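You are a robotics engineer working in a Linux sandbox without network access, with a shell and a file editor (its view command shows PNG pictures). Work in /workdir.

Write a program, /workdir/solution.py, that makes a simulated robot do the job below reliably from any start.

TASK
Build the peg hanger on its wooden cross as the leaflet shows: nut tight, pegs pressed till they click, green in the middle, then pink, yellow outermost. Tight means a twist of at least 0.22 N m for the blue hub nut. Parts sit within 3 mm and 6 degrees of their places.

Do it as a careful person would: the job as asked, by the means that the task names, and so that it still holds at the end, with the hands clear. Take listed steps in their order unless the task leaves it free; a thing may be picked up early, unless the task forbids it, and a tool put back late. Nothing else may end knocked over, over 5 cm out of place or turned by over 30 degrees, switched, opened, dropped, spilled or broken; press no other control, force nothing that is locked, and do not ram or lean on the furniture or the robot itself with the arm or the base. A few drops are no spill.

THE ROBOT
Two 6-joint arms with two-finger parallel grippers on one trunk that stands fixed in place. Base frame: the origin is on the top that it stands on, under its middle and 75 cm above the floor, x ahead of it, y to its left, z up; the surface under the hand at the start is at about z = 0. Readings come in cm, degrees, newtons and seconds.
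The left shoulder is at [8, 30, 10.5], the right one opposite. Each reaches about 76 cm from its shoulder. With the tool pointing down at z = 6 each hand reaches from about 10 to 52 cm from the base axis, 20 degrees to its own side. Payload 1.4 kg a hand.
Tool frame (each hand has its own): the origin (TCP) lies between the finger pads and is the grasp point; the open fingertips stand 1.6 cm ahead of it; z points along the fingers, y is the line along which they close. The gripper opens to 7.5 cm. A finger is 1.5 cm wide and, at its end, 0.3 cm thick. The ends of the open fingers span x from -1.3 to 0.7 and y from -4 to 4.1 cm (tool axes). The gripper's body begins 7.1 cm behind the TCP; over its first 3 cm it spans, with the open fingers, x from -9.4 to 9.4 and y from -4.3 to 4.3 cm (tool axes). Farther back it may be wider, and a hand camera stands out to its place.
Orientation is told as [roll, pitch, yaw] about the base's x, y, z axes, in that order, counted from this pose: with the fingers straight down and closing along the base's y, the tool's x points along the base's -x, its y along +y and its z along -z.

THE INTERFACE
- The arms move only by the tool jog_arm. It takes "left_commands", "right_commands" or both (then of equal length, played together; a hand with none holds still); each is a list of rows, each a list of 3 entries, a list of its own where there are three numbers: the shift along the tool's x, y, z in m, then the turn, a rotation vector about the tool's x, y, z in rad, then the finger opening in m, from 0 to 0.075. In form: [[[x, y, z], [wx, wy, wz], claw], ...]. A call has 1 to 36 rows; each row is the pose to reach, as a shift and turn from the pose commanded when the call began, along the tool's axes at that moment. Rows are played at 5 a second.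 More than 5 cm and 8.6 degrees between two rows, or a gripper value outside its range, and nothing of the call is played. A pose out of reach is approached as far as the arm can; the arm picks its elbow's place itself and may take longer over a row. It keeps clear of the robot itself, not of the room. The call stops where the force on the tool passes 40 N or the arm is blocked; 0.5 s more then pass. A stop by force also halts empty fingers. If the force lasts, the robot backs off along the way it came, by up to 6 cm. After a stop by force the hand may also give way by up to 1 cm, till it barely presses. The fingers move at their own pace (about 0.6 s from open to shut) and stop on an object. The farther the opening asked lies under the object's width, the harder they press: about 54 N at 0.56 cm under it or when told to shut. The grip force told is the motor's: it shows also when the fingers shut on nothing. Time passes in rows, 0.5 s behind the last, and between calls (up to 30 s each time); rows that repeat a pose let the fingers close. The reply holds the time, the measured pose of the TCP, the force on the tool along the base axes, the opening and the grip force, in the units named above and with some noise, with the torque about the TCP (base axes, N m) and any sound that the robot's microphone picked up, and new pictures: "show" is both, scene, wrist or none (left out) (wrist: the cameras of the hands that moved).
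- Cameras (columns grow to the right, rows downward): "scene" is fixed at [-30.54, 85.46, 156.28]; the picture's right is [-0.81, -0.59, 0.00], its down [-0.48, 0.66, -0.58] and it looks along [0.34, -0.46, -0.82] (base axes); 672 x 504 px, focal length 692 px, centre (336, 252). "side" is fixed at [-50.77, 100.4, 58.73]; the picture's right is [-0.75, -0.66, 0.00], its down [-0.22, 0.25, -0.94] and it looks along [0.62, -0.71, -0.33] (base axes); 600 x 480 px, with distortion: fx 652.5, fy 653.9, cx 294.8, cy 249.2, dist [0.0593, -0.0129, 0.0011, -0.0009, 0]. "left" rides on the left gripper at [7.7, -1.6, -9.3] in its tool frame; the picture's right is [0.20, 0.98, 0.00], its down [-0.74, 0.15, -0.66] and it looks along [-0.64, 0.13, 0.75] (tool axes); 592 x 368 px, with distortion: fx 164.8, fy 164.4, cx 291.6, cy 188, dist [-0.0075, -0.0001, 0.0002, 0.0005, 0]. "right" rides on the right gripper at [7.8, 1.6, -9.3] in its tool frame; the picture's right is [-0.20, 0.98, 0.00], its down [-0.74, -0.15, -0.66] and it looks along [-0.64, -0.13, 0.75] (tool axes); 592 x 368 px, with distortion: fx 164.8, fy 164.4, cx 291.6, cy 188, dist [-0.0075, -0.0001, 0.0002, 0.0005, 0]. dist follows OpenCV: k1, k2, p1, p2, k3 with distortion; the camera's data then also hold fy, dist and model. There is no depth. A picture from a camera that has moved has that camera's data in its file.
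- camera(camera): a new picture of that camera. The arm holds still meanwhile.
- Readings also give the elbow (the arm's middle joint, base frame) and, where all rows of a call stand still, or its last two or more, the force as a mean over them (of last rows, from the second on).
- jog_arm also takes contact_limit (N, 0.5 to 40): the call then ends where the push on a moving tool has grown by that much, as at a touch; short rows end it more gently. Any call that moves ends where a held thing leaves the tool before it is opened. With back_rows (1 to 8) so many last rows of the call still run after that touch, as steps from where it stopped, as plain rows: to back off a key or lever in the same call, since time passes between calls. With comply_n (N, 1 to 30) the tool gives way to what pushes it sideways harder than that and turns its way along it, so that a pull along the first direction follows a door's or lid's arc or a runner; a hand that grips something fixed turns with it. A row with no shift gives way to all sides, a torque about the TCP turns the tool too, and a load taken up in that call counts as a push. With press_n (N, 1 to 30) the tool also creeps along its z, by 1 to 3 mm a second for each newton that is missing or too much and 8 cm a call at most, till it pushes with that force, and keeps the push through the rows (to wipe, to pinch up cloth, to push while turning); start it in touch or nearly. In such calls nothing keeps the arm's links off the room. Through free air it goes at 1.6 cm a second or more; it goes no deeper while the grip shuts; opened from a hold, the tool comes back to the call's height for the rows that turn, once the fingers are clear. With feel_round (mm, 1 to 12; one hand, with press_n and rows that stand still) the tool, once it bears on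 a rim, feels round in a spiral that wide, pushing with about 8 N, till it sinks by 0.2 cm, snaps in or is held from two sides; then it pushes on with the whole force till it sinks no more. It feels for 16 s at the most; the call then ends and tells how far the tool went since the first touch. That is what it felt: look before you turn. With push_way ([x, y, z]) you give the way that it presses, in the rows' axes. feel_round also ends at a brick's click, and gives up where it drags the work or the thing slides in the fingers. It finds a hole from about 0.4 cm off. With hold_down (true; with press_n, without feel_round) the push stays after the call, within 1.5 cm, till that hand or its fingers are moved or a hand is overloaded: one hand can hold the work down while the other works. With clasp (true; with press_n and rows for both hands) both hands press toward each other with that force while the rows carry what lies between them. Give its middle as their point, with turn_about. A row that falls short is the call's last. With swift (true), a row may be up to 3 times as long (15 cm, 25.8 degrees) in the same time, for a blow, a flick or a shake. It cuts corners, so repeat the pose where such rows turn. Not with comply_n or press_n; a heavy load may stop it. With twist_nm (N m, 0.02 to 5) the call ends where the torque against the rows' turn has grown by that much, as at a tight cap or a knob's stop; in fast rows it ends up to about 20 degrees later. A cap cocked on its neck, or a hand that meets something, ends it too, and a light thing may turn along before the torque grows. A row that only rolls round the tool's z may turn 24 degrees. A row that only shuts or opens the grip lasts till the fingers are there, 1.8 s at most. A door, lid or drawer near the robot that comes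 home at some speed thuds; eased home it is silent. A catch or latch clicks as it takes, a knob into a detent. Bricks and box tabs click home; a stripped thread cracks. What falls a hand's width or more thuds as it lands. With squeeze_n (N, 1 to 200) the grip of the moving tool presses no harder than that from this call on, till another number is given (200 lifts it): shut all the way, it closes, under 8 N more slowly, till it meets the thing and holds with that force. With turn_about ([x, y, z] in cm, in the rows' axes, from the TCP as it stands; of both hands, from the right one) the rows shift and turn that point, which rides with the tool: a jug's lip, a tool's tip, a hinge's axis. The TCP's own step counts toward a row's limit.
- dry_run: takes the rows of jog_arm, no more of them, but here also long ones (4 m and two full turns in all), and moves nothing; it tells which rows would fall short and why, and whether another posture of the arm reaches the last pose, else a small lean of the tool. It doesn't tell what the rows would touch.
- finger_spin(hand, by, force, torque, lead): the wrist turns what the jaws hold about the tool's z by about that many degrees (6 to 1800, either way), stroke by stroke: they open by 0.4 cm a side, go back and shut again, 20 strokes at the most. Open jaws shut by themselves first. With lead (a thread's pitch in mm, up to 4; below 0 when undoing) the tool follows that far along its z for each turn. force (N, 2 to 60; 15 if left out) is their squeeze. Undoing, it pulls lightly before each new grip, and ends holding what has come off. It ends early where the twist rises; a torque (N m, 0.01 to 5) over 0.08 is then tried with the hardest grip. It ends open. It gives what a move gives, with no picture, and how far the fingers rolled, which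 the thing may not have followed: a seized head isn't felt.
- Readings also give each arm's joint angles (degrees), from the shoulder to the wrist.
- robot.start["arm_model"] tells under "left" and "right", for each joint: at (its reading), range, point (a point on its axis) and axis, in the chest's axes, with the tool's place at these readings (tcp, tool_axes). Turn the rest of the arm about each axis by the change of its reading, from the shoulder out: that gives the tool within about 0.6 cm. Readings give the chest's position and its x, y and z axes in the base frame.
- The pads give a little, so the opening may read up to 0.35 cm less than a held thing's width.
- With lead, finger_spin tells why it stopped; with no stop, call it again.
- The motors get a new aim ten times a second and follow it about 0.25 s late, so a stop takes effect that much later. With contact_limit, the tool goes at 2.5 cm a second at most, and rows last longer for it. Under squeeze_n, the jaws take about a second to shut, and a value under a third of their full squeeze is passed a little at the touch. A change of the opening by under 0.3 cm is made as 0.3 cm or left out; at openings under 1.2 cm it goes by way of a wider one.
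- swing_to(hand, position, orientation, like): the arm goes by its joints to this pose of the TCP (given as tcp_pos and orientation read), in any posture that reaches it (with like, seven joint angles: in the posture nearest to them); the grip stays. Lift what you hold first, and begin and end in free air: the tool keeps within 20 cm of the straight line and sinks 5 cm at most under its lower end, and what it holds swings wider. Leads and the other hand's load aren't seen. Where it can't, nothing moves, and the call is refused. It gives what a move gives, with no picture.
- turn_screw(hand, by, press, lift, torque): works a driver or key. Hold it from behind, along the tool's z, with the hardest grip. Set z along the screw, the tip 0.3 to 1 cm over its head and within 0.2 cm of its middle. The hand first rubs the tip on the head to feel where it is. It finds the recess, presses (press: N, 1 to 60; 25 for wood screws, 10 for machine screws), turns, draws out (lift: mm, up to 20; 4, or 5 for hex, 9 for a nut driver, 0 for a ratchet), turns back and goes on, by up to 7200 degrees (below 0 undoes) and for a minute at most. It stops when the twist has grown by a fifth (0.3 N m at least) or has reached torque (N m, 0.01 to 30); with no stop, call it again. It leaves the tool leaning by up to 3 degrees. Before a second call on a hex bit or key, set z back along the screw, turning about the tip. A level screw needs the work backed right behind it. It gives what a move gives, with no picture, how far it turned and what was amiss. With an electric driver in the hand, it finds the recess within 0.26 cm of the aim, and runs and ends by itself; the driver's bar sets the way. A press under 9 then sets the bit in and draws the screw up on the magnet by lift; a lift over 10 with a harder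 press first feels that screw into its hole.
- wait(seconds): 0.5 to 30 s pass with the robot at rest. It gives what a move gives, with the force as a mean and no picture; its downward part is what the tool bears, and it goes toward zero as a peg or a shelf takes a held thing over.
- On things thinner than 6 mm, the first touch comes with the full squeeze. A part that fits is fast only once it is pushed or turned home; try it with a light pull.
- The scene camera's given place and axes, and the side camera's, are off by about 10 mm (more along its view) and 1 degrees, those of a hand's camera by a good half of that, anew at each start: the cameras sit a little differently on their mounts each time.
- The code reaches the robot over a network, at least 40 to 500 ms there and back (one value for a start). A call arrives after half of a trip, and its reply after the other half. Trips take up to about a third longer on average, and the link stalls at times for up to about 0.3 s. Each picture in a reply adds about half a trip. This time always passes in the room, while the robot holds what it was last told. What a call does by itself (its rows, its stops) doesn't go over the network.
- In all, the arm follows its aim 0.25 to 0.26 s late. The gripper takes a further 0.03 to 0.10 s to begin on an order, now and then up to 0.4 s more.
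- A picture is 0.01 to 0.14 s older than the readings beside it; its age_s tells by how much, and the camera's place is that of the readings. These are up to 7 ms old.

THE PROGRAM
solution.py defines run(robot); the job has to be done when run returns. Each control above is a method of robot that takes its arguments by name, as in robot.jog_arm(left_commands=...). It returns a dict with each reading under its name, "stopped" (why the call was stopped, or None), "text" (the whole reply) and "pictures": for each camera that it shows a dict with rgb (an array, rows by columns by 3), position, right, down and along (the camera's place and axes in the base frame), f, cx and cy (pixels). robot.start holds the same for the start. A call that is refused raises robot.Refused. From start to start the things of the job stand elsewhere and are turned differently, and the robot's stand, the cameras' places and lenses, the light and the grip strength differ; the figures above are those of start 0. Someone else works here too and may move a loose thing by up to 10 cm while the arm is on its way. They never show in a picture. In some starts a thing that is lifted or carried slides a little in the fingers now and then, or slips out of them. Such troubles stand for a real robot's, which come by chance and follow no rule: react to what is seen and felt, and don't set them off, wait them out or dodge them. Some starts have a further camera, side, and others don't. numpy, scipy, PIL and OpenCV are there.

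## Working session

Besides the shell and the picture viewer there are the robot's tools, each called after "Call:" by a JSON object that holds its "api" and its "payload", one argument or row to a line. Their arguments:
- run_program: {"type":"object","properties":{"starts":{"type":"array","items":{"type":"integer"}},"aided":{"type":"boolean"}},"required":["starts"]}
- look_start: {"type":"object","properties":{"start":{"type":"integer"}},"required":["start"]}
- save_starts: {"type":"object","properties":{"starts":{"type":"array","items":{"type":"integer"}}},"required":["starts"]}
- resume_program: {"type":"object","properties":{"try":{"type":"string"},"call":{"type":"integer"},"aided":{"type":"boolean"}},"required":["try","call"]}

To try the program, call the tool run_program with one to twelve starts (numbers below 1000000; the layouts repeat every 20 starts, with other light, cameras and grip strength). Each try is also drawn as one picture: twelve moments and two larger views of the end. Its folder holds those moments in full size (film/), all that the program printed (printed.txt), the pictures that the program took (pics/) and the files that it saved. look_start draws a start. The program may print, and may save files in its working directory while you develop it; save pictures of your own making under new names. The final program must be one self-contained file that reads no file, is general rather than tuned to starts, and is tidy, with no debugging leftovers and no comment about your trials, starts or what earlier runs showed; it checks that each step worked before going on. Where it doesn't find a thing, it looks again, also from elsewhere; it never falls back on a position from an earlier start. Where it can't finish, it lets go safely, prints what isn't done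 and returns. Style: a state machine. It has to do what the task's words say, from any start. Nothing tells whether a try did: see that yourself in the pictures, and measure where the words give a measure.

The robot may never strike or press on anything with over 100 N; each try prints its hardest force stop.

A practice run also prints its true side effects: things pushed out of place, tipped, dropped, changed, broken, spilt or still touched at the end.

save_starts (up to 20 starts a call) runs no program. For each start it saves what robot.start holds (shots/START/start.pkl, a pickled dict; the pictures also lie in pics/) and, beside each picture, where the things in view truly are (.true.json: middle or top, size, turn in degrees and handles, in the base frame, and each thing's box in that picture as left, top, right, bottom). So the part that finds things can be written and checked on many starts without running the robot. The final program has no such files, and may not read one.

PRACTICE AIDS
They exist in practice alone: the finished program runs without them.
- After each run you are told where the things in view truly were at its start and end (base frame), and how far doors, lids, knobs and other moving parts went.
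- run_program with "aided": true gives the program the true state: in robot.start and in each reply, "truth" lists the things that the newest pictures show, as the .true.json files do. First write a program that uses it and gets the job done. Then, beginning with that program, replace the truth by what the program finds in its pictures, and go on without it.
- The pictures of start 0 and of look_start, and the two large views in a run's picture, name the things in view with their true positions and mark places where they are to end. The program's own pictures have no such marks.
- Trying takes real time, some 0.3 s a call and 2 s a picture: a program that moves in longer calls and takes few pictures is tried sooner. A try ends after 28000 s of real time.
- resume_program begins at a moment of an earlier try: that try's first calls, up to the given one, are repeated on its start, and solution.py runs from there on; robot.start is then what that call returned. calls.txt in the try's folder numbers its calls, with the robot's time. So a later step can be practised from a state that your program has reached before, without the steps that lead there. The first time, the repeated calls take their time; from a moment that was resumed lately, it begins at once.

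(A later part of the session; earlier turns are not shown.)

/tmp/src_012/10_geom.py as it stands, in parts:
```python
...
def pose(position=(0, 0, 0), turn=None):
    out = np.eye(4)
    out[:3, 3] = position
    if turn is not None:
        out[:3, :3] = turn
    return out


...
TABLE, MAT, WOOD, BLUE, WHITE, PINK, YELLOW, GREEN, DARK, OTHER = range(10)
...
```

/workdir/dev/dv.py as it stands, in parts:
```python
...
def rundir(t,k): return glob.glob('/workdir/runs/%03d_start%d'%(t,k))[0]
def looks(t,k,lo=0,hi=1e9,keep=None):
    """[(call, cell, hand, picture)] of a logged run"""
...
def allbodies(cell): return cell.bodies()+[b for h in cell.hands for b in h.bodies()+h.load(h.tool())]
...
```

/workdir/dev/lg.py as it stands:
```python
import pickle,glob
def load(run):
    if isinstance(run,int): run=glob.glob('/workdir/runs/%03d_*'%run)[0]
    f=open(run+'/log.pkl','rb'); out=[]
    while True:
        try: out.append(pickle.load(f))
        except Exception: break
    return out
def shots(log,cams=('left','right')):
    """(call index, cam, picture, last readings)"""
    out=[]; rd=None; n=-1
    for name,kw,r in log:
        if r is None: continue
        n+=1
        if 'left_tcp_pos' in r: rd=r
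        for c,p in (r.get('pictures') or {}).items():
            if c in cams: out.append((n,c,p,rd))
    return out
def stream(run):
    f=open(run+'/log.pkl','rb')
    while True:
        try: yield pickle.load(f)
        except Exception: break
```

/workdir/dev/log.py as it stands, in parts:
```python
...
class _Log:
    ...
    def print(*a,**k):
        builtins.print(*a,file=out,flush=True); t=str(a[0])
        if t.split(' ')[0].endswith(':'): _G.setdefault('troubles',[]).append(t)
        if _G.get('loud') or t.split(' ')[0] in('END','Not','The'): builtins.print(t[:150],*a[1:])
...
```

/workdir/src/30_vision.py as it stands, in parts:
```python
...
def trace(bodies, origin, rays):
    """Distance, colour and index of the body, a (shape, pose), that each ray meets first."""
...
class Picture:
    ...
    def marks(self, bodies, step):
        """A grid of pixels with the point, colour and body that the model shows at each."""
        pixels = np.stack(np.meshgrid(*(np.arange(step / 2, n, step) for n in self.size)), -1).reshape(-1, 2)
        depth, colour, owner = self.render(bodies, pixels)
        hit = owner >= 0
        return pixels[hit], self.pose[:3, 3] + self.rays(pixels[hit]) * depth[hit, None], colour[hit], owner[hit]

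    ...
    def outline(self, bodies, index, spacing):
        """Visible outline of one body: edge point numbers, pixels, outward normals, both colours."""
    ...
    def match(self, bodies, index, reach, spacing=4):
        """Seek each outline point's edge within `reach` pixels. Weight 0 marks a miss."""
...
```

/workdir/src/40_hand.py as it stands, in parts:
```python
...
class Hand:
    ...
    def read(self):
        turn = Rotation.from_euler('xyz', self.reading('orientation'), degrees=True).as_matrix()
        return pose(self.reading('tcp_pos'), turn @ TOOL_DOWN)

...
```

```bash
cd /workdir && cat src/60_build.py
```

```text
# ---------------------------------------------------------------------------
# The state machine
# ---------------------------------------------------------------------------
State = enum.Enum('State', 'LOCATE SURVEY CHOOSE FETCH CARRY ALIGN PRESS SET_DOWN SCREW TIGHTEN RECOVER FINISH')

MAX_SETBACKS, MAX_STEPS = 30, 500
TWIST = 0.55  # N m, as read: the 0.22 that the nut needs, the joints' friction and a margin
NUT_HOME = HUB_TOP + BAR_TOP
# How far a part that has been measured may have moved by itself, loose or on the hanger.
LOOSE = spread(0.2, 2)
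PLAY = {HUB_KIND: spread((0.08, 0.08, 0.01), 0.03), NUT_KIND: spread((0.08, 0.08, 0.1), 0.03),
        ARM_KIND: spread((0.08, 0.08, 0.03), (0.3, 0.2, 1.5)),
        **{kind: spread(0.15, 2) for kind in PEG_KINDS.values()}}
# Spots on the table, and once more those where the kit is laid out.
TABLE_SPOTS = np.array([(x, y, 1.5) for x in range(-18, 19, 6) for y in range(-42, 48, 5)]
                       + [(x, y, 1.5) for x in range(-15, 16, 5) for y in range(15, 46, 5)]
                       + [(x, y, 4.5) for x in range(-8, 9, 4) for y in range(-32, -17, 3)])
# Offsets along and across a seat at which a part that didn't go on is tried again.
PECKS = [(0, 0), (0, 0), (0, 0.17), (0, -0.17), (0.17, 0), (-0.17, 0)]


class Builder:
    def __init__(self, robot):
        self.cell = Cell(robot)
        self.nut = next(seat for seat in self.cell.seats if seat.kind is NUT_KIND)
        self.located, self.plan, self.surveyed, self.setbacks = False, None, None, 0
        self.turned, self.twist, self.mishaps = 0, 0, 0

    def run(self):
        state = State.LOCATE
        for _ in range(MAX_STEPS):
            if state is State.FINISH or self.setbacks > MAX_SETBACKS:
                break
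            try:
                state = getattr(self, state.name.lower())()
            except Trouble as trouble:
                print(f'{state.name}: {trouble}')
                self.setbacks += 1
                state = State.RECOVER
        self.finish()

    # --- finding things ----------------------------------------------------
    def locate(self):
        """Find the board, and calibrate both arms and their cameras on it."""
        cell = self.cell
        shots = cell.robot.start['pictures'] if not self.setbacks else cell.call(
            'jog_arm', show='both', **{f'{hand.side}_commands': [[[0] * 3, [0] * 3, OPEN / 100]] for hand in cell.hands})['pictures']
        guesses = board_guesses([Picture(shots[camera]) for camera in ('left', 'right', 'scene')])
        for hand in cell.hands:
            hand.calibration = Calibration(inverse(guesses[self.setbacks // 2 % len(guesses)]) @ hand.shoulder, hand.joints())
        for hand in cell.hands:
            hand.find_mount()
        for hand, side in zip(cell.hands, (1, -1)):
            hand.opening = PEG_THICKNESS
            for roll in (0, 40, -40):
                hand.view(np.array([0, 9.0 * side, 8]), 8, roll, room=4)
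                if hand.find_mount() and hand.look(lost=True).located:
                    break
            else:
                raise Trouble(f'the {hand.side} hand does not see the board')
            hand.opening = OPEN
            if side > 0:
                hand.view(np.array([-4.0, 22, 2]), 16)
                hand.look()
        self.located = True
        return State.SURVEY

    def survey(self):
        """Look the table over: measure the known parts anew and seek those that are missing."""
        cell, pictures, taken = self.cell, [], []
        kinds = dict.fromkeys(seat.kind for seat in cell.seats)
        for _ in range(4):
            if any(cell.missing(kind) for kind in kinds):
                pictures = pictures[-8:] + cell.look_around(TABLE_SPOTS, 5 if taken else 8, taken)
            else:
                spots = [apply(part.place, part.kind.core[::4]) for part in cell.parts[1:] if part not in cell.loose()]
                pictures += cell.look_around(np.vstack(spots or [TABLE_SPOTS]), 4, taken)
            if len(pictures) < 2:
                continue
            for part in cell.lying():
                self.confirm(part, pictures)
            for kind in kinds:
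                if cell.missing(kind):
                    for place in find_parts(kind, cell.missing(kind), pictures, cell.bodies()):
                        cell.add(Part(kind, place))
            if not any(cell.missing(kind) for kind in kinds):
                break
        self.surveyed = self.progress()
        return State.CHOOSE

    def confirm(self, part, pictures):
        """Measure a known part; forget it if it is gone, and free its seat if it is off that."""
        cell = self.cell
        seat = next((seat for seat in cell.seats if seat.part is part), None)
        fit = cell.measure(part, pictures, LOOSE if part in cell.loose() else PLAY[part.kind], (12, 6, 3, 2))
        free_arm = seat is not None and seat.kind is ARM_KIND and self.nut.part is None
        if part is cell.hub or fit.count < 30 or any(child.parent is seat and child.part for child in cell.seats):
            return
        if seat is None or free_arm:
            gone = fit.support < (0.45 if len(pictures) > 2 else 0.3) or free_arm and not sits(part.place, seat)
        else:
            gone = fit.support < 0.25 and seat.kind is not ARM_KIND
        if gone:
            cell.forget(part)

    def progress(self):
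        return sum(seat.part is not None for seat in self.cell.seats), self.twist >= TWIST

    def choose(self):
        """Go on with the leaflet's next step; all is looked over before the nut, after it and at the end."""
        cell = self.cell
        if self.nut.part is None:
            self.turned, self.twist = 0, 0
        elif self.twist < TWIST:
            return State.SCREW
        seat = next((seat for seat in cell.seats if seat.part is None), None)
        if (seat is None or seat.kind in (NUT_KIND, PEG_KINDS[GREEN])) and self.surveyed != self.progress():
            return State.SURVEY
        if seat is None:
            return State.FINISH
        if not cell.loose(seat.kind):
            self.setbacks += 8
            raise Trouble(f'no {seat.kind.name} is to be seen')
        self.plan = next_plan(cell, seat)
        return State.FETCH

    # --- moving a part -----------------------------------------------------
    def fetch(self):
        """Hover over the part, make sure of its place, take it and lift it."""
        cell, plan = self.cell, self.plan
        hand, part = plan.hand, plan.part
        take, hand.opening = part.place @ plan.grasp, plan.opening
        if hand.apart(hand.joints_at(take[None]), hand.opening)[0] < 5:
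            cell.other(hand).rest()
        hand.travel(hand.raised(take, headroom(part, take) + 2), [hand])
        picture, known = hand.look(), part.place
        fit = best_likeness(part.kind, [picture], cell.bodies(part), known, trusted=True)
        if fit.support < 0.55 or fit.hits < 25:
            cell.forget(part)
            raise Trouble(f'the {part.kind.name} is no longer where it was')
        part.place = nearest_alike(part.kind, fit.place, known)
        if max(np.divide(gap(part.place, known), (0.6, 8))) > 1:
            self.setbacks += 0.5
            return State.CHOOSE
        for other in cell.loose():
            if other is not part and gap(other.place, known)[0] < 14:
                self.confirm(other, [picture])
                if other not in cell.parts:
                    raise Trouble(f'a {other.kind.name} nearby has moved')
        take = part.place @ plan.grasp
        if hand.settle(hand.raised(take, headroom(part, take) + 0.8), 0.25) > 0.5:
            raise Trouble(f'the fingers do not get over the {part.kind.name}')
        hand.glide(take, 0.6, [hand])
        if not cell.measure(part, [hand.look()], spread(0.12, 1.2)).good:
            raise Trouble(f'the {part.kind.name} is not between the fingers')
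        take = part.place @ plan.grasp
        if hand.settle(take, 0.17) > 0.5:
            raise Trouble(f'the fingers do not get down to the {part.kind.name}')
        slide = to_twist(inverse(hand.tool()) @ take)
        hand.fingers(SHUT)
        if not hand.holds(plan.width):
            raise Trouble(f'the fingers did not shut squarely on the {part.kind.name}')
        hand.part, hand.grip = part, from_twist(slide * (1, 0, 1, 0, 1, 0)) @ inverse(plan.grasp)
        self.mishaps = 0
        hand.glide(hand.raised(take, 1.6), 0.6)
        hand.glide(hand.raised(take, 3.5))
        return State.CARRY if plan.seat else State.SET_DOWN

    def bring(self):
        """Take the held part to above where it is to go, and the other hand to where it sees that."""
        plan = self.plan
        hand, put = plan.hand, plan.end @ inverse(plan.hand.grip)
        hand.travel(hand.raised(put, plan.part.kind.entry + 3))
        self.cell.watch(hand, [put, hand.raised(put, 1.5)], plan.part.kind, plan.approach())

    def carry(self):
        """Bring the part over its seat, and see whether it can be set on as it sits in the fingers."""
        cell, plan = self.cell, self.plan
        hand = plan.hand
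        self.bring()
        self.sight()
        self.plan = direct(cell, [hand], plan.part, plan.seat) or detour(cell, [hand], plan.part, plan.seat)
        if self.plan is None:
            self.plan = plan
            raise Trouble(f'the {plan.part.kind.name} can be neither set on nor laid down')
        self.plan.width = plan.width
        return State.ALIGN if self.plan.seat else State.SET_DOWN

    def sight(self):
        """Measure the held part and what it goes on; returns the part's pose in its seat's frame."""
        cell, plan = self.cell, self.plan
        if not plan.hand.holds(plan.width):
            raise Trouble(f'the {plan.part.kind.name} has slipped')
        pictures, parent = cell.look(), plan.seat.parent.part
        if not cell.gauge(plan.hand, pictures):
            raise Trouble(f'the {plan.part.kind.name} is not seen in the fingers')
        cell.measure(parent, pictures, PLAY[parent.kind])
        plan.end = nearest_alike(plan.part.kind, plan.seat.place(), plan.end)
        return inverse(plan.end) @ plan.hand.held()

    def above(self, height):
        """The tool's pose that holds the part this high over its seat."""
        plan = self.plan
        peck = PECKS[plan.seat.failures % len(PECKS)]
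        return plan.end @ pose((*peck, height)) @ inverse(plan.hand.grip)

    def align(self):
        """Come down to just above the pin, bolt or stud, till the part is seen to be in line with it."""
        cell, plan = self.cell, self.plan
        hand, low = plan.hand, plan.seat.kind.entry + 0.5
        if gap(hand.tool(), self.above(low))[1] > 30:
            self.bring()
        for height in (low + 1.2, low + 0.6):
            hand.glide(hand.raised(self.above(0), height), 0.8)
        for _ in range(4):
            hand.glide(self.above(low), 0.4, cell.hands)
            self.sight()
            shift, turn = hand.held()[:2, 3] - (self.above(0) @ hand.grip)[:2, 3], gap(hand.tool(), self.above(0))[1]
            if np.linalg.norm(shift) < 0.12 and turn < 1.5:
                return State.PRESS
            if turn > 4:
                return State.CARRY
        return State.PRESS

    def press(self):
        """Lower the part onto its seat; press it home if it has gone on, else lift it for another try."""
        cell, plan = self.cell, self.plan
        hand, seat, kind, clicks = plan.hand, plan.seat, plan.seat.kind, cell.clicks
        snaps = kind in PEG_KINDS.values()

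        def clicked():
            if snaps and cell.clicks > clicks:
                seat.part = plan.part
            return seat.part is not None

        hand.glide(self.above(-0.2), 0.3)
        hand.push(hand.held()[:3, 3], [min(kind.force, 9)])
        if not clicked():
            x, y, z = self.sight()[:3, 3]
            if snaps and (z < 0.5 or np.hypot(x, y) < 0.1):
                hand.push(hand.held()[:3, 3], [15, 20, 25, 30], clicked)
            elif not snaps and sits(hand.held(), seat):
                seat.part = plan.part
        if not clicked():
            seat.failures += 1
            self.setbacks += 0.3
            hand.glide(hand.raised(self.above(0), kind.entry + 1.5), 0.6)
            return State.CARRY
        if kind is ARM_KIND:
            hand.glide(turned(hand.tool(), plan.end[:3, 3], EZ, -2))
        self.let_go(hand, seat.place() if kind is NUT_KIND else plan.end)
        cell.arms_apart = ARMS_APART
        self.confirm(plan.part, cell.look())
        return State.CHOOSE if seat.part else State.SURVEY

    def let_go(self, hand, place):
        """Open the fingers a little, leaving the part at `place`, and rise clear of it."""
        part, tool = hand.part, hand.tool()
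        part.place = place
        hand.fingers(min(hand.reading('width') + 1.1, OPEN))
        hand.part = None
        hand.glide(hand.raised(tool, 1.5), 0.8)
        hand.glide(hand.raised(tool, max(headroom(part, tool) + 1.5, 3)), show=self.cell.hands)

    def set_down(self):
        """Lay the held part on the mat; one that is let go leaning is sought again."""
        cell, plan = self.cell, self.plan
        hand, part = plan.hand, plan.part
        self.bring()
        for height in (1.2, -0.1):
            if not hand.holds(plan.width):
                raise Trouble(f'the {part.kind.name} has slipped')
            cell.gauge(hand, cell.look())
            hand.glide(hand.raised(plan.end @ inverse(hand.grip), height), 0.4, cell.hands if height > 0 else ())
        self.let_go(hand, plan.end)
        self.setbacks += 0.3
        if plan.end[2, 2] > 0.99 and cell.measure(part, cell.look(), LOOSE).good:
            return State.CHOOSE
        cell.forget(part)
        return State.SURVEY

    # --- the nut -----------------------------------------------------------
    def stroke(self):
        """The hand and the tool poses of the longest clockwise stroke about the hub's bolt."""
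        axis = pose((*self.cell.hub.place[:2, 3], self.nut.part.place[2, 3]))
        yaws, strokes = axis @ np.array([pose(turn=rot(EZ, -yaw)) for yaw in range(0, 720, 7)]), []
        for hand, tilt in itertools.product(self.cell.hands, (0, -8, -15, -22)):
            tools = yaws @ pinch((0, 0, 1.45), 0, tilt, SHALLOW)
            joints = hand.joints_at(tools)
            runs, _ = ndimage.label((leeway(joints) > 3) & (np.abs(np.diff(joints[:, 5], prepend=0)) < 20))
            run = runs == np.bincount(runs, runs > 0).argmax()
            length = run.sum() * runs.any()
            strokes.append((length + tilt / 6 + 8 * (hand is self.plan.hand), hand, tools[run]))
        return max(strokes, key=lambda stroke: stroke[0])[1:]

    def grip_nut(self, hand, tools, squeeze):
        """Take the nut by its body, in the first of the poses of a stroke."""
        cell, nut = self.cell, self.nut.part
        hand.opening = NUT_WIDTH + 1.3
        turn = ((heading(tools[0][:3, 1]) - heading(hand.tool()[:3, 1])) + 20) % 360 - 20
        back = np.array([turned(shifted(tools[0], 0.5 * EZ), nut.place[:3, 3], EZ, -a)
                         for a in np.linspace(turn, 0, 2 + int(turn / 18))])
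        if max(np.divide(gap(hand.tool(), back[0]), (1.2, 4))) < 1 and leeway(hand.joints_at(back)).min() > 0:
            hand.play(hand.joints_at(np.concatenate([back[1:], back[-1:]])), swift=True)
        else:
            hand.travel(hand.raised(tools[0], 3.5))
            cell.watch(hand, [*tools[::4], tools[-1], tools[0]], NUT_KIND, [nut.place])
        hand.glide(tools[0], 0.8, cell.hands)
        pictures, height = cell.look(), nut.place[2, 3]
        cell.measure(cell.hub, pictures, PLAY[HUB_KIND])
        fit = cell.measure(nut, pictures, PLAY[NUT_KIND])
        if fit.count > 30 and not fit.good:
            raise Trouble('the nut is not seen on the bolt')
        tools = shifted(tools, (0, 0, nut.place[2, 3] - height))
        if gap(hand.tool(), tools[0])[0] > 0.25:
            hand.glide(tools[0])
        hand.fingers(SHUT, squeeze)
        if not hand.holds(NUT_WIDTH):
            raise Trouble('the fingers did not shut squarely on the nut')
        return tools

    def screw(self):
        """One stroke of the nut with a light grip, which ends where the twist rises."""
        nut = self.nut.part
        hand, tools = self.stroke()
        tools = self.grip_nut(hand, tools, 14)
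        lead = PITCH * 7 / 360 * np.arange(len(tools))
        engaged = nut.place[2, 3] < BOLT_TOP - NUT_KIND.entry - 0.15
        down = lead if engaged else lead + np.minimum(np.arange(len(tools)) / 6, 0.7)
        met = hand.play(hand.joints_at(np.array([shifted(t, -d * EZ) for t, d in zip(tools, down)])[1:]), twist_nm=0.12)
        turn = ((heading(tools[0][:3, 1]) - heading(hand.tool()[:3, 1])) + 20) % 360 - 20
        if not engaged:
            hand.glide(turned(shifted(tools[0], -PITCH * turn / 360 * EZ), nut.place[:3, 3], EZ, -turn))
        hand.fingers(NUT_WIDTH + 1.3)
        self.turned += turn
        nut.place = shifted(nut.place, -PITCH * turn / 360 * EZ)
        if nut.place[2, 3] < NUT_HOME + 0.2 and (met or self.turned > 2400):
            return State.TIGHTEN
        if met or self.turned > 3600:
            self.setbacks += 1
        return State.SCREW

    def tighten(self):
        """Turn the nut on in small steps with a hard grip till the twist is there."""
        nut = self.nut.part
        hand, tools = self.stroke()
        tools = self.grip_nut(hand, tools[len(tools) // 4:], 200)

        def turn(degrees):
            tool = hand.tool()
            hand.jog([to_twist(inverse(tool) @ turned(tool, nut.place[:3, 3], EZ, degrees))] * 2)
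            lever = (hand.tool()[:3, 3] - nut.place[:3, 3]) / 100
            return hand.reading('torque')[2] + np.cross(lever, hand.reading('contact_force'))[2]

        twists = [0, 0]
        for _ in range(min(len(tools) * 2, 40)):
            twists.append(turn(-1.5 if twists[-1] > TWIST else -2 if twists[-1] > 0.15 else -3.5))
            if min(twists[-3:]) >= TWIST or min(twists[-2:]) >= TWIST + 0.2:
                self.twist = twists[-1]
                break
        twist = twists[-1]
        for _ in range(12):
            if twist > 0.06:
                twist = turn(1.5)
        if self.twist:
            self.centre_hanger(hand, turn)
        tool = hand.tool()
        hand.fingers(NUT_WIDTH + 1.3)
        if not self.twist:
            self.setbacks += 1
            return State.TIGHTEN
        hand.glide(hand.raised(tool, 3.5))
        return State.CHOOSE

    def centre_hanger(self, hand, turn):
        """The hub has play in the cross: turn the hanger back till its arms lie along the fins."""
        cell = self.cell
        arms = [seat for seat in cell.seats if seat.kind is ARM_KIND]
        for _ in range(3):
            pictures = cell.look()
            seen = [seat for seat in arms if cell.measure(seat.part, pictures, PLAY[ARM_KIND], (14, 7, 3, 2)).good]
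            askew = np.mean([heading((inverse(seat.local) @ seat.part.place)[:3, 0]) for seat in seen] or 0)
            if askew > -0.7 or turn(min(-askew, 1.3)) < -0.12:
                break

    # --- setbacks and the end ----------------------------------------------
    def recover(self):
        """Get clear of the work; lay down a part that is still held, else look the table over."""
        cell, plan = self.cell, self.plan
        if not self.located:
            return State.LOCATE
        for hand in cell.hands:
            if hand.part and any(seat.part is hand.part for seat in cell.seats):
                self.let_go(hand, plan.end)
            elif hand.part and hand.reading('width') > 0.5:
                return self.recover_with_part(hand)
            elif hand.part:
                cell.forget(hand.part)
            elif plan and plan.hand is hand:
                hand.shunned.append(plan.part.place @ plan.grasp)
        for hand in cell.hands:
            if hand.reading('width') > 0.5 and hand.opening == SHUT:
                hand.fingers(min(hand.reading('width') + 1.1, OPEN))
            if hand.clearance(hand.joints()[None], cell.obstacles(), hand.reading('width'))[0] < 1.5:
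                hand.glide(hand.raised(hand.tool(), 4), 0.8)
        return State.SURVEY

    def recover_with_part(self, hand):
        """Try once more; then lay the part on the mat, where it was taken, at last on what is below."""
        cell, part = self.cell, hand.part
        self.mishaps += 1
        if self.mishaps > 5:
            with contextlib.suppress(Trouble):
                hand.glide(shifted(hand.tool(), (MAT_TOP - hand.held()[2, 3]) * EZ), 0.5, contact_limit=10)
            self.let_go(hand, hand.held())
            cell.forget(part)
            return State.SURVEY
        if hand.clearance(hand.joints()[None], cell.obstacles(), hand.reading('width'))[0] < 1.5:
            hand.glide(hand.raised(hand.tool(), 2.5), 0.8)
        if self.mishaps == 1 and self.plan.seat:
            return State.CARRY
        hand.shunned.append(self.plan.end @ inverse(hand.grip))
        back = Plan(0, hand, part, None, inverse(hand.grip), hand.reading('width'), OPEN, part.place)
        seat = next(seat for seat in cell.seats if seat.part is None)
        self.plan = self.mishaps < 4 and detour(cell, [hand], part, seat) or back
        return State.SET_DOWN

    def finish(self):
        """Put down what is held, draw both hands back and tell what is not done."""
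        cell = self.cell
        for _ in range(7 * self.located):
            try:
                if self.recover() is State.SET_DOWN:
                    self.set_down()
                for hand in cell.hands:
                    hand.rest()
                break
            except Trouble as trouble:
                print(f'FINISH: {trouble}')
        undone = [f'a {seat.kind.name} is not on' for seat in cell.seats if seat.part is None]
        undone += [f'a {seat.kind.name} is off its place' for seat in cell.seats
                   if seat.part is not None and seat is not self.nut and not sits(seat.part.place, seat)]
        undone += ['the nut is not tight'] if self.twist < TWIST else []
        print('Not done: ' + '; '.join(undone) if undone else 'The hanger is built.')


def run(robot):
    Builder(robot).run()
```

```bash
cd /workdir && cat dev/log.py dev/dv.py dev/t47.py dev/q.py dev/build.py; ls runs | tail -30
```

```text
# ===== development only =====
import pickle as _pk, time as _time, os as _os
np.set_printoptions(precision=2,suppress=True,linewidth=170)
_K={k.name:k for k in [HUB_KIND,ARM_KIND,NUT_KIND,*PEG_KINDS.values()]}
_G={'log':None,'builder':None}
def _dump(cell):
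    ix=lambda p:None if p is None or p not in cell.parts else cell.parts.index(p)
    return dict(parts=[(p.kind.name,p.place) for p in cell.parts],seats=[(ix(s.part),s.failures) for s in cell.seats],
      hands=[{**{k:v for k,v in vars(h).items() if k not in('cell','shot','side_views','overviews')},'part':ix(h.part),'calibration':None if h.calibration is None else dict(vars(h.calibration))} for h in cell.hands])
def _restore(st,readings):
    cell=Cell.__new__(Cell); cell.readings=readings; cell.clicks=0; cell.arms_apart=ARMS_APART
    cell.parts=[Part(_K[n],p) for n,p in st['parts']]; cell.hub=cell.parts[0]; cell.seats=leaflet(Seat(HUB_KIND,None,pose(),cell.hub)); cell.hands=[]
    for s,(i,f) in zip(cell.seats,st['seats']): s.part=None if i is None else cell.parts[i]; s.failures=f
    for d in st['hands']:
        h=Hand.__new__(Hand); h.shunned=[]; vars(h).update(d); h.cell=cell; h.shot=None; cell.hands.append(h)
        h.part=None if d['part'] is None else cell.parts[d['part']]
        if d['calibration'] is not None:
            h.calibration=Calibration.__new__(Calibration); vars(h.calibration).update(d['calibration'])
    return cell
class _Log:
    def __init__(s,robot):
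        s._r=robot; s.start=robot.start; s.Refused=robot.Refused; s.n=0; s.fresh=robot.start.get('truth') or []; s.t=0
        s._f=open('log.pkl','wb'); _pk.dump(('start',{},robot.start),s._f)
        s.hub=None; s.find()
    def find(s):
        for x in s.fresh:
            if s.hub is None and x['name'] in('blue hanger hub','peg hanger board'): s.hub=np.array([*x['centre'][:2],0])
    def note(s,kind,data):
        _pk.dump((kind,data,None),s._f); s._f.flush()
    def __getattr__(s,name):
        f=getattr(s._r,name)
        def call(**kw):
            r=f(**kw); s.n+=1; s.t=r.get('time',s.t)
            if r.get('truth'): s.fresh=r['truth']; s.find()
            _pk.dump((name,kw,r),s._f); s._f.flush()
            if r.get('heard') or r.get('stopped') or 'out of reach' in r['text']: print('    !',s.n,r.get('heard'),r.get('stopped'),'OUT OF REACH' if 'out of reach' in r['text'] else '')
            return r
        return call
def tw(a):
    x=to_twist(a); return '%s %s'%(x[:3].round(2),np.degrees(x[3:]).round(1))
def truth_of(kind,place):
    L=_G['log']; c=apply(place,{'white arm':(4.75,0,1),'blue nut':(0,0,1.5),'hub':(0,0,5.9)}.get(kind.name,(0,0,3.1)))
    est='%s y%.1f t%.1f'%(c,heading(place[:,0]),angle(place[:3,2],EZ))
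    T=[x for x in L.fresh if 'size' in x and all(w in x['name'] for w in kind.name.split()) and (kind is not HUB_KIND or 'nut' not in x['name'])]
    if not T or L.hub is None: return est
    x=min(T,key=lambda x:np.linalg.norm(x['centre']-L.hub-c))
    return est+' | off %s y%s t%s'%(c-(x['centre']-L.hub),x['yaw'],x['tilt'])
def _wrap(cls,name,after,before=None):
    f=getattr(cls,name)
    def g(*a,**k):
        if before: before(*a,**k)
        r=f(*a,**k); after(r,*a,**k); return r
    setattr(cls,name,g)
def _hooks():
    def state(name):
        def before(b):
            L=_G['log']; L.note('state',(L.n,name,_dump(b.cell))); p=b.plan
            print('%s n=%d t=%.0f cpu=%.0f'%(name.upper(),L.n,L.t,_time.process_time()),'' if name not in('fetch','set_down','align') else '%s %s cost %.1f %s grasp %s lean %.0f/%.0f open %.1f end %s'%(p.hand.side,p.part.kind.name,p.cost,'seat' if p.seat else 'DETOUR',p.grasp[:3,3],angle((p.part.place@p.grasp)[:3,2],-EZ),angle((p.end@p.grasp)[:3,2],-EZ),p.opening,p.end[:3,3]),flush=True)
        def after(r,b):
            if name in('survey','finish'):
                for p in b.cell.parts:
                    s=[s for s in b.cell.seats if s.part is p]
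                    if name=='survey' and not s and b.surveyed[0]>0 and 'peg' in p.kind.name and p.place[1,3]<-17 and p.place[2,2]>.99: continue
                    print('     ',p.kind.name,truth_of(p.kind,p.place),'seat '+tw(inverse(s[0].place())@nearest_alike(p.kind,p.place,s[0].place())) if s else '')
        _wrap(Builder,name,after,before)
    for s in State: state(s.name.lower())
    def look(p,h,lost=False):
        L=_G['log']; L.note('look',(L.n,h.side,p.pose,p.balance,p.located,_dump(h.cell)))
        if not p.located or gap(h.bias,pose())[0]>0.25: print('    look',L.n,h.side,'located',p.located,tw(h.bias))
    _wrap(Hand,'look',look)
    def measure(f,cell,part,pics,*a):
        if not f.good or _G.get('verbose') and len(pics)<3: print('    measure',_G['log'].n,part.kind.name,'sup %.2f/%d'%(f.support,f.count),truth_of(part.kind,f.place))
    _wrap(Cell,'measure',measure)
    _wrap(Builder,'sight',lambda r,b:print('    sight',_G['log'].n,tw(r),truth_of(b.plan.part.kind,b.plan.hand.held()),'F',b.plan.hand.reading('contact_force')))
    def gauge(r,cell,h,pics):
        if not r: print('    gauge failed',_G['log'].n)
        if max(np.divide(gap(h.grip,_G['grip']),(0.25,2.5)))>1: print('    grip changed',tw(h.grip@inverse(_G['grip'])))
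    _wrap(Cell,'gauge',gauge,lambda cell,h,pics:_G.update(grip=h.grip))
    _wrap(Hand,'fingers',lambda r,h,o,s=200:o==0 and print('    shut',_G['log'].n,h.reading('width'),h.reading('gripper_force')))
    def jog(r,h,tws,show=(),**k):
        import inspect
        names=[f.function for f in inspect.stack(0)[:6]]
        if 'push' in names: print('    push',_G['log'].n,'F',h.reading('contact_force'))
        if 'turn' in names or 'twist_nm' in k: print('    turn',_G['log'].n,'yaw %.1f'%heading(h.tool()[:3,1]),'M',h.reading('torque'),'F',h.reading('contact_force'),[(x['centre'][2],x['yaw']) for x in _G['log'].fresh if 'hub' in x['name']])
    _wrap(Hand,'jog',jog)
def run(robot):
    import builtins,sys
    global print
    out=open('trace.txt','w')
    def print(*a,**k):
        builtins.print(*a,file=out,flush=True); t=str(a[0])
        if t.split(' ')[0].endswith(':'): _G.setdefault('troubles',[]).append(t)
        if _G.get('loud') or t.split(' ')[0] in('END','Not','The'): builtins.print(t[:150],*a[1:])
    _G['log']=_Log(robot); _hooks(); globals()['MAX_SETBACKS']=8
    b=_G['builder']=Builder(_G['log'])
    if 'experiment' in globals(): experiment(b)
    else: b.run()
    import resource; print('END t=%.0f calls=%d cpu=%.0f rss=%d setbacks=%.1f'%(_G['log'].t,_G['log'].n,_time.process_time(),resource.getrusage(0).ru_maxrss/1024,b.setbacks),{t:_G['troubles'].count(t) for t in _G.get('troubles',[])})
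import glob,sys,pickle,json,os
sys.path.insert(0,'/workdir/dev'); sys.path.insert(0,'/workdir')
for _f in sorted(glob.glob(os.environ.get('SRC','/workdir/src')+'/*.py')):
    exec(compile(open(_f).read(),_f,'exec'))
import lg
np.set_printoptions(precision=2,suppress=True,linewidth=170)
def draw(pic,bodies,which=None,k=2,reach=0,gain=1.3,box=None):
    im=cv2.resize((pic.rgb[...,::-1]*gain).clip(0,255).astype(np.uint8),None,fx=k,fy=k,interpolation=cv2.INTER_CUBIC)
    for i in (range(len(bodies)) if which is None else which):
        ids,px,n,a,b=pic.outline(bodies,i,2)
        for p in px: cv2.circle(im,tuple(int(round(((v+.5)*k-.5)*8)) for v in p),5,(0,0,255),-1,cv2.LINE_AA,3)
        if reach:
            ids,px,n,w=pic.match(bodies,i,reach)
            for p in px[w>0]: cv2.circle(im,tuple(int(round(((v+.5)*k-.5)*8)) for v in p),6,(0,255,0),-1,cv2.LINE_AA,3)
    if box: im=im[int(box[1]*k):int(box[3]*k),int(box[0]*k):int(box[2]*k)]
    return np.ascontiguousarray(im[::-1,::-1]) if pic.size[1]==368 else im
def sheet(ims,cols,path='/workdir/v/a.png'):
    h=max(i.shape[0] for i in ims); w=max(i.shape[1] for i in ims)
    ims=[cv2.copyMakeBorder(i,0,h-i.shape[0],0,w-i.shape[1],0) for i in ims]
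    while len(ims)%cols: ims.append(ims[0]*0)
    cv2.imwrite(path,np.vstack([np.hstack(ims[i:i+cols]) for i in range(0,len(ims),cols)]))
def tool_read(rd,side):
    return pose(rd[side+'_tcp_pos'],Rotation.from_euler('xyz',rd[side+'_orientation'],degrees=True).as_matrix()@TOOL_DOWN)
exec(open('/workdir/dev/log.py').read())
HUBS={0:(35,4),1:(30,9),2:(30,4),3:(35,9),4:(30,-1),5:(35,9),6:(30,-6),7:(35,-1),8:(35,4),9:(30,14),10:(35,4),11:(35,4),12:(35,14),13:(35,14),14:(30,4),15:(30,-6),16:(35,4),17:(35,4),18:(30,-1),19:(35,4)}
def rundir(t,k): return glob.glob('/workdir/runs/%03d_start%d'%(t,k))[0]
def looks(t,k,lo=0,hi=1e9,keep=None):
    """[(call, cell, hand, picture)] of a logged run"""
    out=[]; raw={}; rd=None; truth=None
    for name,kw,r in lg.stream(rundir(t,k)):
        if r is not None:
            if 'left_tcp_pos' in r: rd=r
            raw.update(r.get('pictures') or {}); truth=r.get('truth') or truth
        elif name=='look' and lo<=kw[0]<=hi and (keep is None or keep(kw[0])):
            n,side,P,bal,located,st=kw; cell=_restore(st,{a:b for a,b in rd.items() if a!='pictures'}); cell.truth=truth
            h=cell.hands[side=='right']; p=Picture(raw[side],bal); p.pose=P; p.located=located; p.hands=h.bodies()+cell.other(h).bodies(); p.raw=raw[side]
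            out.append((n,cell,h,p))
    return out
def states(t,k):
    """[(call, name, cell)] at the begin of each state"""
    out=[]; rd=None
    for name,kw,r in lg.stream(rundir(t,k)):
        if r is not None:
            if 'left_tcp_pos' in r: rd={a:b for a,b in r.items() if a!='pictures'}
        elif name=='state': out.append((kw[0],kw[1],_restore(kw[2],rd)))
    return out
def allbodies(cell): return cell.bodies()+[b for h in cell.hands for b in h.bodies()+h.load(h.tool())]
def true_parts(k):
    """true start poses (tilt axis unknown) as (kind, place, tilt)"""
    seen={}
    for f in glob.glob(f'/workdir/shots/{k%20}/pics/000_*.true.json'):
        for x in json.load(open(f))['things']:
            if 'size' in x: seen[(x['name'],tuple(np.round(x['centre'])))]=x
    out=[]
    for x in seen.values():
        c=np.array(x['centre'])-(*HUBS[k%20],0); n=x['name']
        if 'arm' in n: out.append((ARM_KIND,pose(c,rot(EZ,x['yaw'])@rot(EX,90*(x['tilt']>60)))@pose((-4.75,0,-1)),x['tilt']))
        elif 'nut' in n: out.append((NUT_KIND,pose(c-(0,0,1.5)),x['tilt']))
    for (x,y),c in zip(itertools.product((-7.5,-.5,6.5),(-31,-25,-19)),(PINK,YELLOW)*3+(PINK,GREEN,YELLOW)): out.append((PEG_KINDS[c],pose((x,y,1.4),rot(EZ,-90)),0))
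    return out
def crop(pic,bodies,which,points,k=5,reach=3,pad=12,gain=1.2):
    px=pic.pixels(points); lo=np.maximum(px.min(0)-pad,0); hi=np.minimum(px.max(0)+pad,pic.size)
    if (hi-lo).min()<10: return np.zeros((10,10,3),np.uint8)
    return draw(pic,bodies,which,k,reach,gain,(*lo,*hi))
"""t47.py (TRY START N SIDE)...: single looks with outlines and the board fit's numbers"""
exec(open('/workdir/dev/dv.py').read())
ims=[]; A=sys.argv[1:]
for t,k,n,side in zip(*[iter(A)]*4):
    n,cell,h,p=[l for l in looks(int(t),int(k),int(n),int(n)) if l[2].side[0]==side][0]
    B=allbodies(cell); im=draw(p,B,[0]+list(range(2,len(cell.bodies()))),1.5,3)
    _,px,_,w=p.match(B,0,3,3); _,p0,nn,_,_=p.outline(B,0,3); m=((px-p0)*nn).sum(1)
    cv2.putText(im,'%s %s %d %s pts %d w %d near %d'%(t,k,n,p.located,len(w),(w>.1).sum(),((w>.1)&(abs(m)<1)).sum()),(5,20),0,0.7,(0,255,255),2); ims.append(im); print(p.pose[:3,3],p.balance)
sheet(ims,2)
"""q.py TRY STARTS...: one line per part"""
import sys,re,glob
t=int(sys.argv[1])
for k in sys.argv[2:] or sorted(d.split('start')[1] for d in glob.glob('/workdir/runs/%03d_start*'%t)):
    print('==',k); cur=None; out=[]
    for l in open('/workdir/runs/%03d_start%s/trace.txt'%(t,k)):
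        l=l.rstrip(); w=l.split()
        if not w: continue
        if w[0]=='FETCH': out.append('%s %s %s %s c%s lean %s:'%(w[1],w[4][0],w[5],'D' if 'DETOUR' in l else '',w[8],re.search(r'lean (\S+)',l)[1]))
        elif w[0].endswith(':') or w[0] in('Not','END'): out.append('  !! '+l[:130])
        elif w[0] in('SURVEY','TIGHTEN','SET_DOWN'): out[-1:]=[(out[-1] if out else '')+' '+w[0][:4]]
        elif not out: pass
        elif w[0]=='sight':
            m=re.search(r'off \[(.*?)\]',l); e=[float(x) for x in m[1].split()] if m else [0,0,0]; out[-1]+=' %.2f'%(e[0]**2+e[1]**2)**.5+('(z%+.1f)'%e[2] if abs(e[2])>.17 else '')
        elif w[0]=='PRESS': out[-1]+=' P'
        elif w[0]=='CARRY': out[-1]+=' C'
        elif w[0]=='push': out[-1]+='.'
        elif w[0]=='grip': out[-1]+=' g'
        elif w[0]=='gauge': out[-1]+=' GAUGE'
        elif w[0]=='!': out[-1]+=' '+('snap' if 'snap' in l else 'OOR' if 'OUT OF' in l else 'tq' if 'torque grew' in l else '<'+l[6:110]+'>')
        elif w[0]=='look' and 'False' in l: out[-1]+=' ?'+w[2][0]
    print('\n'.join(o[:330] for o in out))
"""build.py [final | EXP...]: src (+ log + experiment) -> solution.py"""
import sys,glob
s='\n\n\n'.join(open(f).read().rstrip() for f in sorted(glob.glob('/workdir/src/*.py')))+'\n'
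if sys.argv[1:]!=['final']:
    s+=open('/workdir/dev/log.py').read()+''.join(open(a).read() for a in sys.argv[1:])
open('/workdir/solution.py','w').write(s); compile(s,'solution.py','exec'); print(len(s.split('\n')),'lines')
008_start7
008_start9
009_start1
009_start13
009_start15
009_start2
009_start3
009_start4
009_start5
009_start6
010_start0
010_start12
010_start13
010_start4
010_start6
010_start7
011_start0
011_start13
011_start6
011_start9
012_start21
012_start24
012_start26
012_start27
012_start29
012_start31
012_start34
012_start35
012_start36
012_start38
```

```bash
cd /workdir && export OMP_NUM_THREADS=1 && python dev/build.py && (timeout 500 python dev/t24.py 4 15 18 2>&1 | tail -60)
```

```text
2135 lines
4 (30, -1) w1.4/llr/25 wD35.5/llr/21 w2.5/Rllr/22 w1.5/lRlr/29 w2.6/llr/21 b1.3/lRlr/20 g1.7/rLrl/25 p1.9/rLrl/29 p1.9/rLrl/25 p1.2/rrl/25 p1.4/rrl/21 y3.0/rrl/29 y3.1/Rllr/22 y1.0/rrl/29 y1.0/rrl/21 53s
15 (30, -6) w2.1/rrl/26 w1.8/lRlr/25 w2.2/Lrrl/25 wD35.0/lRlr/30 w2.0/llr/26 b1.4/llr/24 g7.0/Rllr/21 p1.5/rLrl/29 p1.5/rLrl/25 p1.1/rrl/25 p1.1/rrl/21 y1.9/rrl/29 y2.0/rLrl/25 y0.9/rrl/30 y1.0/rrl/21 46s
18 (30, -1) w2.6/llr/25 w0.7/llr/25 wD5.4/lRlr/26 !!the left hand finds no clear way w2.4/rrl/25 w6.9/Lrrl/21 b1.3/lRlr/20 g2.0/rLrl/25 p1.9/rrl/29 p1.9/rLrl/25 p1.2/rrl/25 p1.4/rrl/21 y3.4/rrl/29 y3.1/Rllr/22 y1.0/rrl/29 y1.0/rrl/21 49s
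```

```bash
cd /workdir && export OMP_NUM_THREADS=1 && cat > dev/t48.py <<'E'
"""t48.py TRY STARTS: numbers of the unlocated looks"""
exec(open('/workdir/dev/dv.py').read())
t=int(sys.argv[1])
for k in map(int,sys.argv[2:]):
    ns={int(l.split()[1]) for l in open(rundir(t,k)+'/trace.txt') if l.startswith('    look') and 'False' in l}
    for n,cell,h,p in looks(t,k,keep=lambda n:n in ns):
        if p.located: continue
        B=allbodies(cell); bal=p.balance.copy()
        out=[]
        for b in (bal,h.balance):
            p.balance=b
            _,px,_,w=p.match(B,0,3,3); _,p0,nn,_,_=p.outline(B,0,3); m=((px-p0)*nn).sum(1)
            out.append('%d/%d/%d'%(((w>.1)&(abs(m)<1.5)).sum(),(w>.1).sum(),len(w)))
        px,_,col,_=p.marks(B,12)
        print(k,n,h.side[0],out,bal,h.balance,(col==MAT).sum(),(col==TABLE).sum(),p.pose[:3,3].round(0))
E
(python dev/t48.py 12 21 24 26 27 29 > /tmp/a.txt &  python dev/t48.py 12 31 34 35 36 38 > /tmp/b.txt; wait); cat /tmp/a.txt /tmp/b.txt; cat dev/t24.py
```

```text
24 283 r ['39/41/97', '39/41/97'] [ 0.01 -0.06 -0.26] [ 0.   -0.05 -0.12] 111 75 [ 4.  1. 12.]
24 306 r ['22/43/97', '24/43/97'] [ 0.01 -0.07 -0.36] [ 0.   -0.05 -0.06] 114 81 [ 4.  1. 12.]
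24 327 r ['43/43/100', '42/43/100'] [ 0.01 -0.07 -0.33] [ 0.   -0.05 -0.06] 111 78 [ 4.  1. 12.]
24 394 r ['41/45/98', '39/45/98'] [ 0.01 -0.07 -0.31] [ 0.   -0.05  0.03] 113 80 [ 4.  1. 12.]
24 415 r ['42/45/106', '43/46/106'] [ 0.01 -0.07 -0.25] [ 0.   -0.05 -0.08] 120 82 [ 4.  1. 12.]
24 437 r ['42/43/99', '43/43/99'] [ 0.01 -0.07 -0.3 ] [ 0.   -0.05 -0.04] 109 79 [ 4.  1. 12.]
24 500 r ['40/42/98', '40/42/98'] [ 0.01 -0.07 -0.27] [ 0.   -0.05 -0.02] 112 85 [ 4.  1. 12.]
24 522 r ['28/47/105', '28/47/105'] [ 0.01 -0.06 -0.28] [ 0.01 -0.05 -0.05] 117 78 [ 4.  1. 12.]
24 543 r ['38/41/95', '38/42/95'] [ 0.01 -0.07 -0.25] [ 0.   -0.05 -0.08] 110 85 [ 4.  1. 12.]
26 7 r ['291/342/626', '414/477/626'] [-0.06  0.14  0.02] [-0.02  0.04  0.05] 150 193 [-27. -20.  21.]
26 178 l ['89/98/194', '141/150/194'] [-0.06  0.11 -0.19] [ 0.   -0.01  0.03] 117 193 [14. 24. 17.]
26 185 l ['90/99/198', '147/150/198'] [-0.06  0.1  -0.27] [ 0.   -0.01  0.03] 116 191 [14. 24. 17.]
26 192 l ['91/95/189', '144/150/189'] [-0.06  0.1  -0.14] [ 0.   -0.01  0.03] 115 187 [14. 24. 17.]
26 200 l ['96/103/197', '144/148/197'] [-0.06  0.1  -0.17] [ 0.   -0.01  0.03] 116 183 [14. 24. 17.]
26 207 l ['90/101/196', '149/155/196'] [-0.06  0.1  -0.18] [ 0.   -0.01  0.03] 117 181 [14. 24. 17.]
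26 214 l ['99/103/197', '145/149/197'] [-0.05  0.1  -0.28] [ 0.   -0.01  0.03] 116 180 [14. 24. 17.]
26 226 l ['93/103/197', '146/151/197'] [-0.05  0.1  -0.32] [ 0.   -0.01  0.03] 116 181 [14. 24. 17.]
26 228 l ['94/99/198', '148/154/198'] [-0.06  0.1  -0.31] [ 0.   -0.01  0.03] 116 181 [14. 24. 17.]
26 230 l ['92/98/198', '147/153/198'] [-0.06  0.1  -0.29] [ 0.   -0.01  0.03] 116 181 [14. 24. 17.]
26 415 l ['152/161/283', '236/242/283'] [-0.04  0.1   0.04] [ 0.03 -0.04 -0.18] 146 205 [-0. 14. 25.]
26 418 l ['153/164/281', '241/251/281'] [-0.04  0.1   0.07] [ 0.03 -0.04 -0.18] 144 201 [-0. 14. 25.]
26 424 l ['137/142/271', '148/153/271'] [-0.05  0.11  0.03] [-0.04  0.1   0.05] 140 195 [-0. 14. 25.]
26 429 l ['152/157/276', '154/159/276'] [-0.04  0.1   0.07] [-0.04  0.1   0.05] 140 201 [-0. 14. 25.]
31 368 r ['28/32/55', '29/36/55'] [ 0.02  0.03 -0.17] [0.01 0.03 0.03] 10 97 [-2.  2. 16.]
31 372 r ['30/33/52', '30/35/52'] [ 0.01  0.03 -0.12] [0.01 0.03 0.03] 34 100 [-2.  2. 15.]
31 378 r ['35/42/53', '33/40/53'] [ 0.02  0.02 -0.07] [0.01 0.03 0.03] 21 81 [-2.  2. 19.]
"""t24.py LAYOUTS: plan a whole build with ideal moves"""
exec(open('/workdir/dev/dv.py').read())
import time,copy
def setq(h,q):
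    T=h.shoulder@chain(q)[-1]; rd=h.cell.readings
    rd[h.side+'_tcp_pos']=T[:3,3]; rd[h.side+'_orientation']=Rotation.from_matrix(T[:3,:3]@TOOL_DOWN).as_euler('xyz',degrees=True); rd[h.side+'_width']=h.opening if not h.part else 1.3
def fake_play(h,path,show=(),**o):
    if np.isnan(path).any(): raise NoWay('nan')
    setq(h,path[-1]); EV.append(h.side[0].upper() if np.abs(path[-1]-h.home).max()<1 else h.side[0])
Hand.play=fake_play
base=[s for s in states(11,0) if s[1]=='choose'][0][2]
for k in map(int,sys.argv[1:]):
    cell=_restore(_dump(base),dict(base.readings)); t0=time.time()
    cell.parts=[cell.hub]+[Part(kind,P) for kind,P,t in true_parts(k)]; cell.hub.place=pose()
    for p in cell.parts[1:]:
        if p.kind in(ARM_KIND,NUT_KIND): p.place=settled(p.kind,shifted(p.place,0.5*EZ),cell.bodies(p))
    for h in cell.hands:
        h.calibration.origin=pose((-HUBS[k][0],-HUBS[k][1],0))@h.shoulder; h.calibration.state=np.zeros(24); h.bias=np.eye(4); setq(h,h.home)
    b=Builder.__new__(Builder); b.cell=cell; out=[]
    for seat in cell.seats:
        for _ in range(4):
            EV=[]
            try:
                b.plan=plan=next_plan(cell,seat); hand,part=plan.hand,plan.part
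                take,hand.opening=part.place@plan.grasp,plan.opening
                if hand.apart(hand.joints_at(take[None]), hand.opening)[0] < 1: cell.other(hand).rest()
                hand.travel(hand.raised(take,headroom(part,take)+2))
                hand.part,hand.grip=part,inverse(plan.grasp); hand.opening=SHUT; setq(hand,hand.joints_at(hand.raised(take,3.5)))
                b.bring(); o=cell.other(hand); d=plan.end[:3,3]-(o.tool()@o.mount)[:3,3]
                part.place=plan.end if plan.end[2,2]>.99 else settled(part.kind,plan.end@pose(turn=plan.end[:3,:3].T@rot(EZ,heading(plan.end[:,0]))),cell.bodies()); hand.part=None; hand.opening=plan.width+1.1
                put=plan.end@plan.grasp; setq(hand,hand.joints_at(hand.raised(put,max(headroom(part,put)+1.5,3))))
                out.append('%s%s%.1f/%s/%d'%(part.kind.name[0],'' if plan.seat else 'D',plan.cost,''.join(EV),np.linalg.norm(d)))
                if plan.seat: seat.part=part; break
            except Trouble as e:
                out.append('!!'+str(e)); 
                for h in cell.hands: h.part=None; setq(h,h.home)
        if seat.part is None: print([(p.place.round(2)) for p in cell.loose(seat.kind)]); pickle.dump((_dump(cell),cell.readings),open('/tmp/st.pkl','wb')); break
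    print(k,HUBS[k],' '.join(out),'%.0fs'%(time.time()-t0),flush=True)
```

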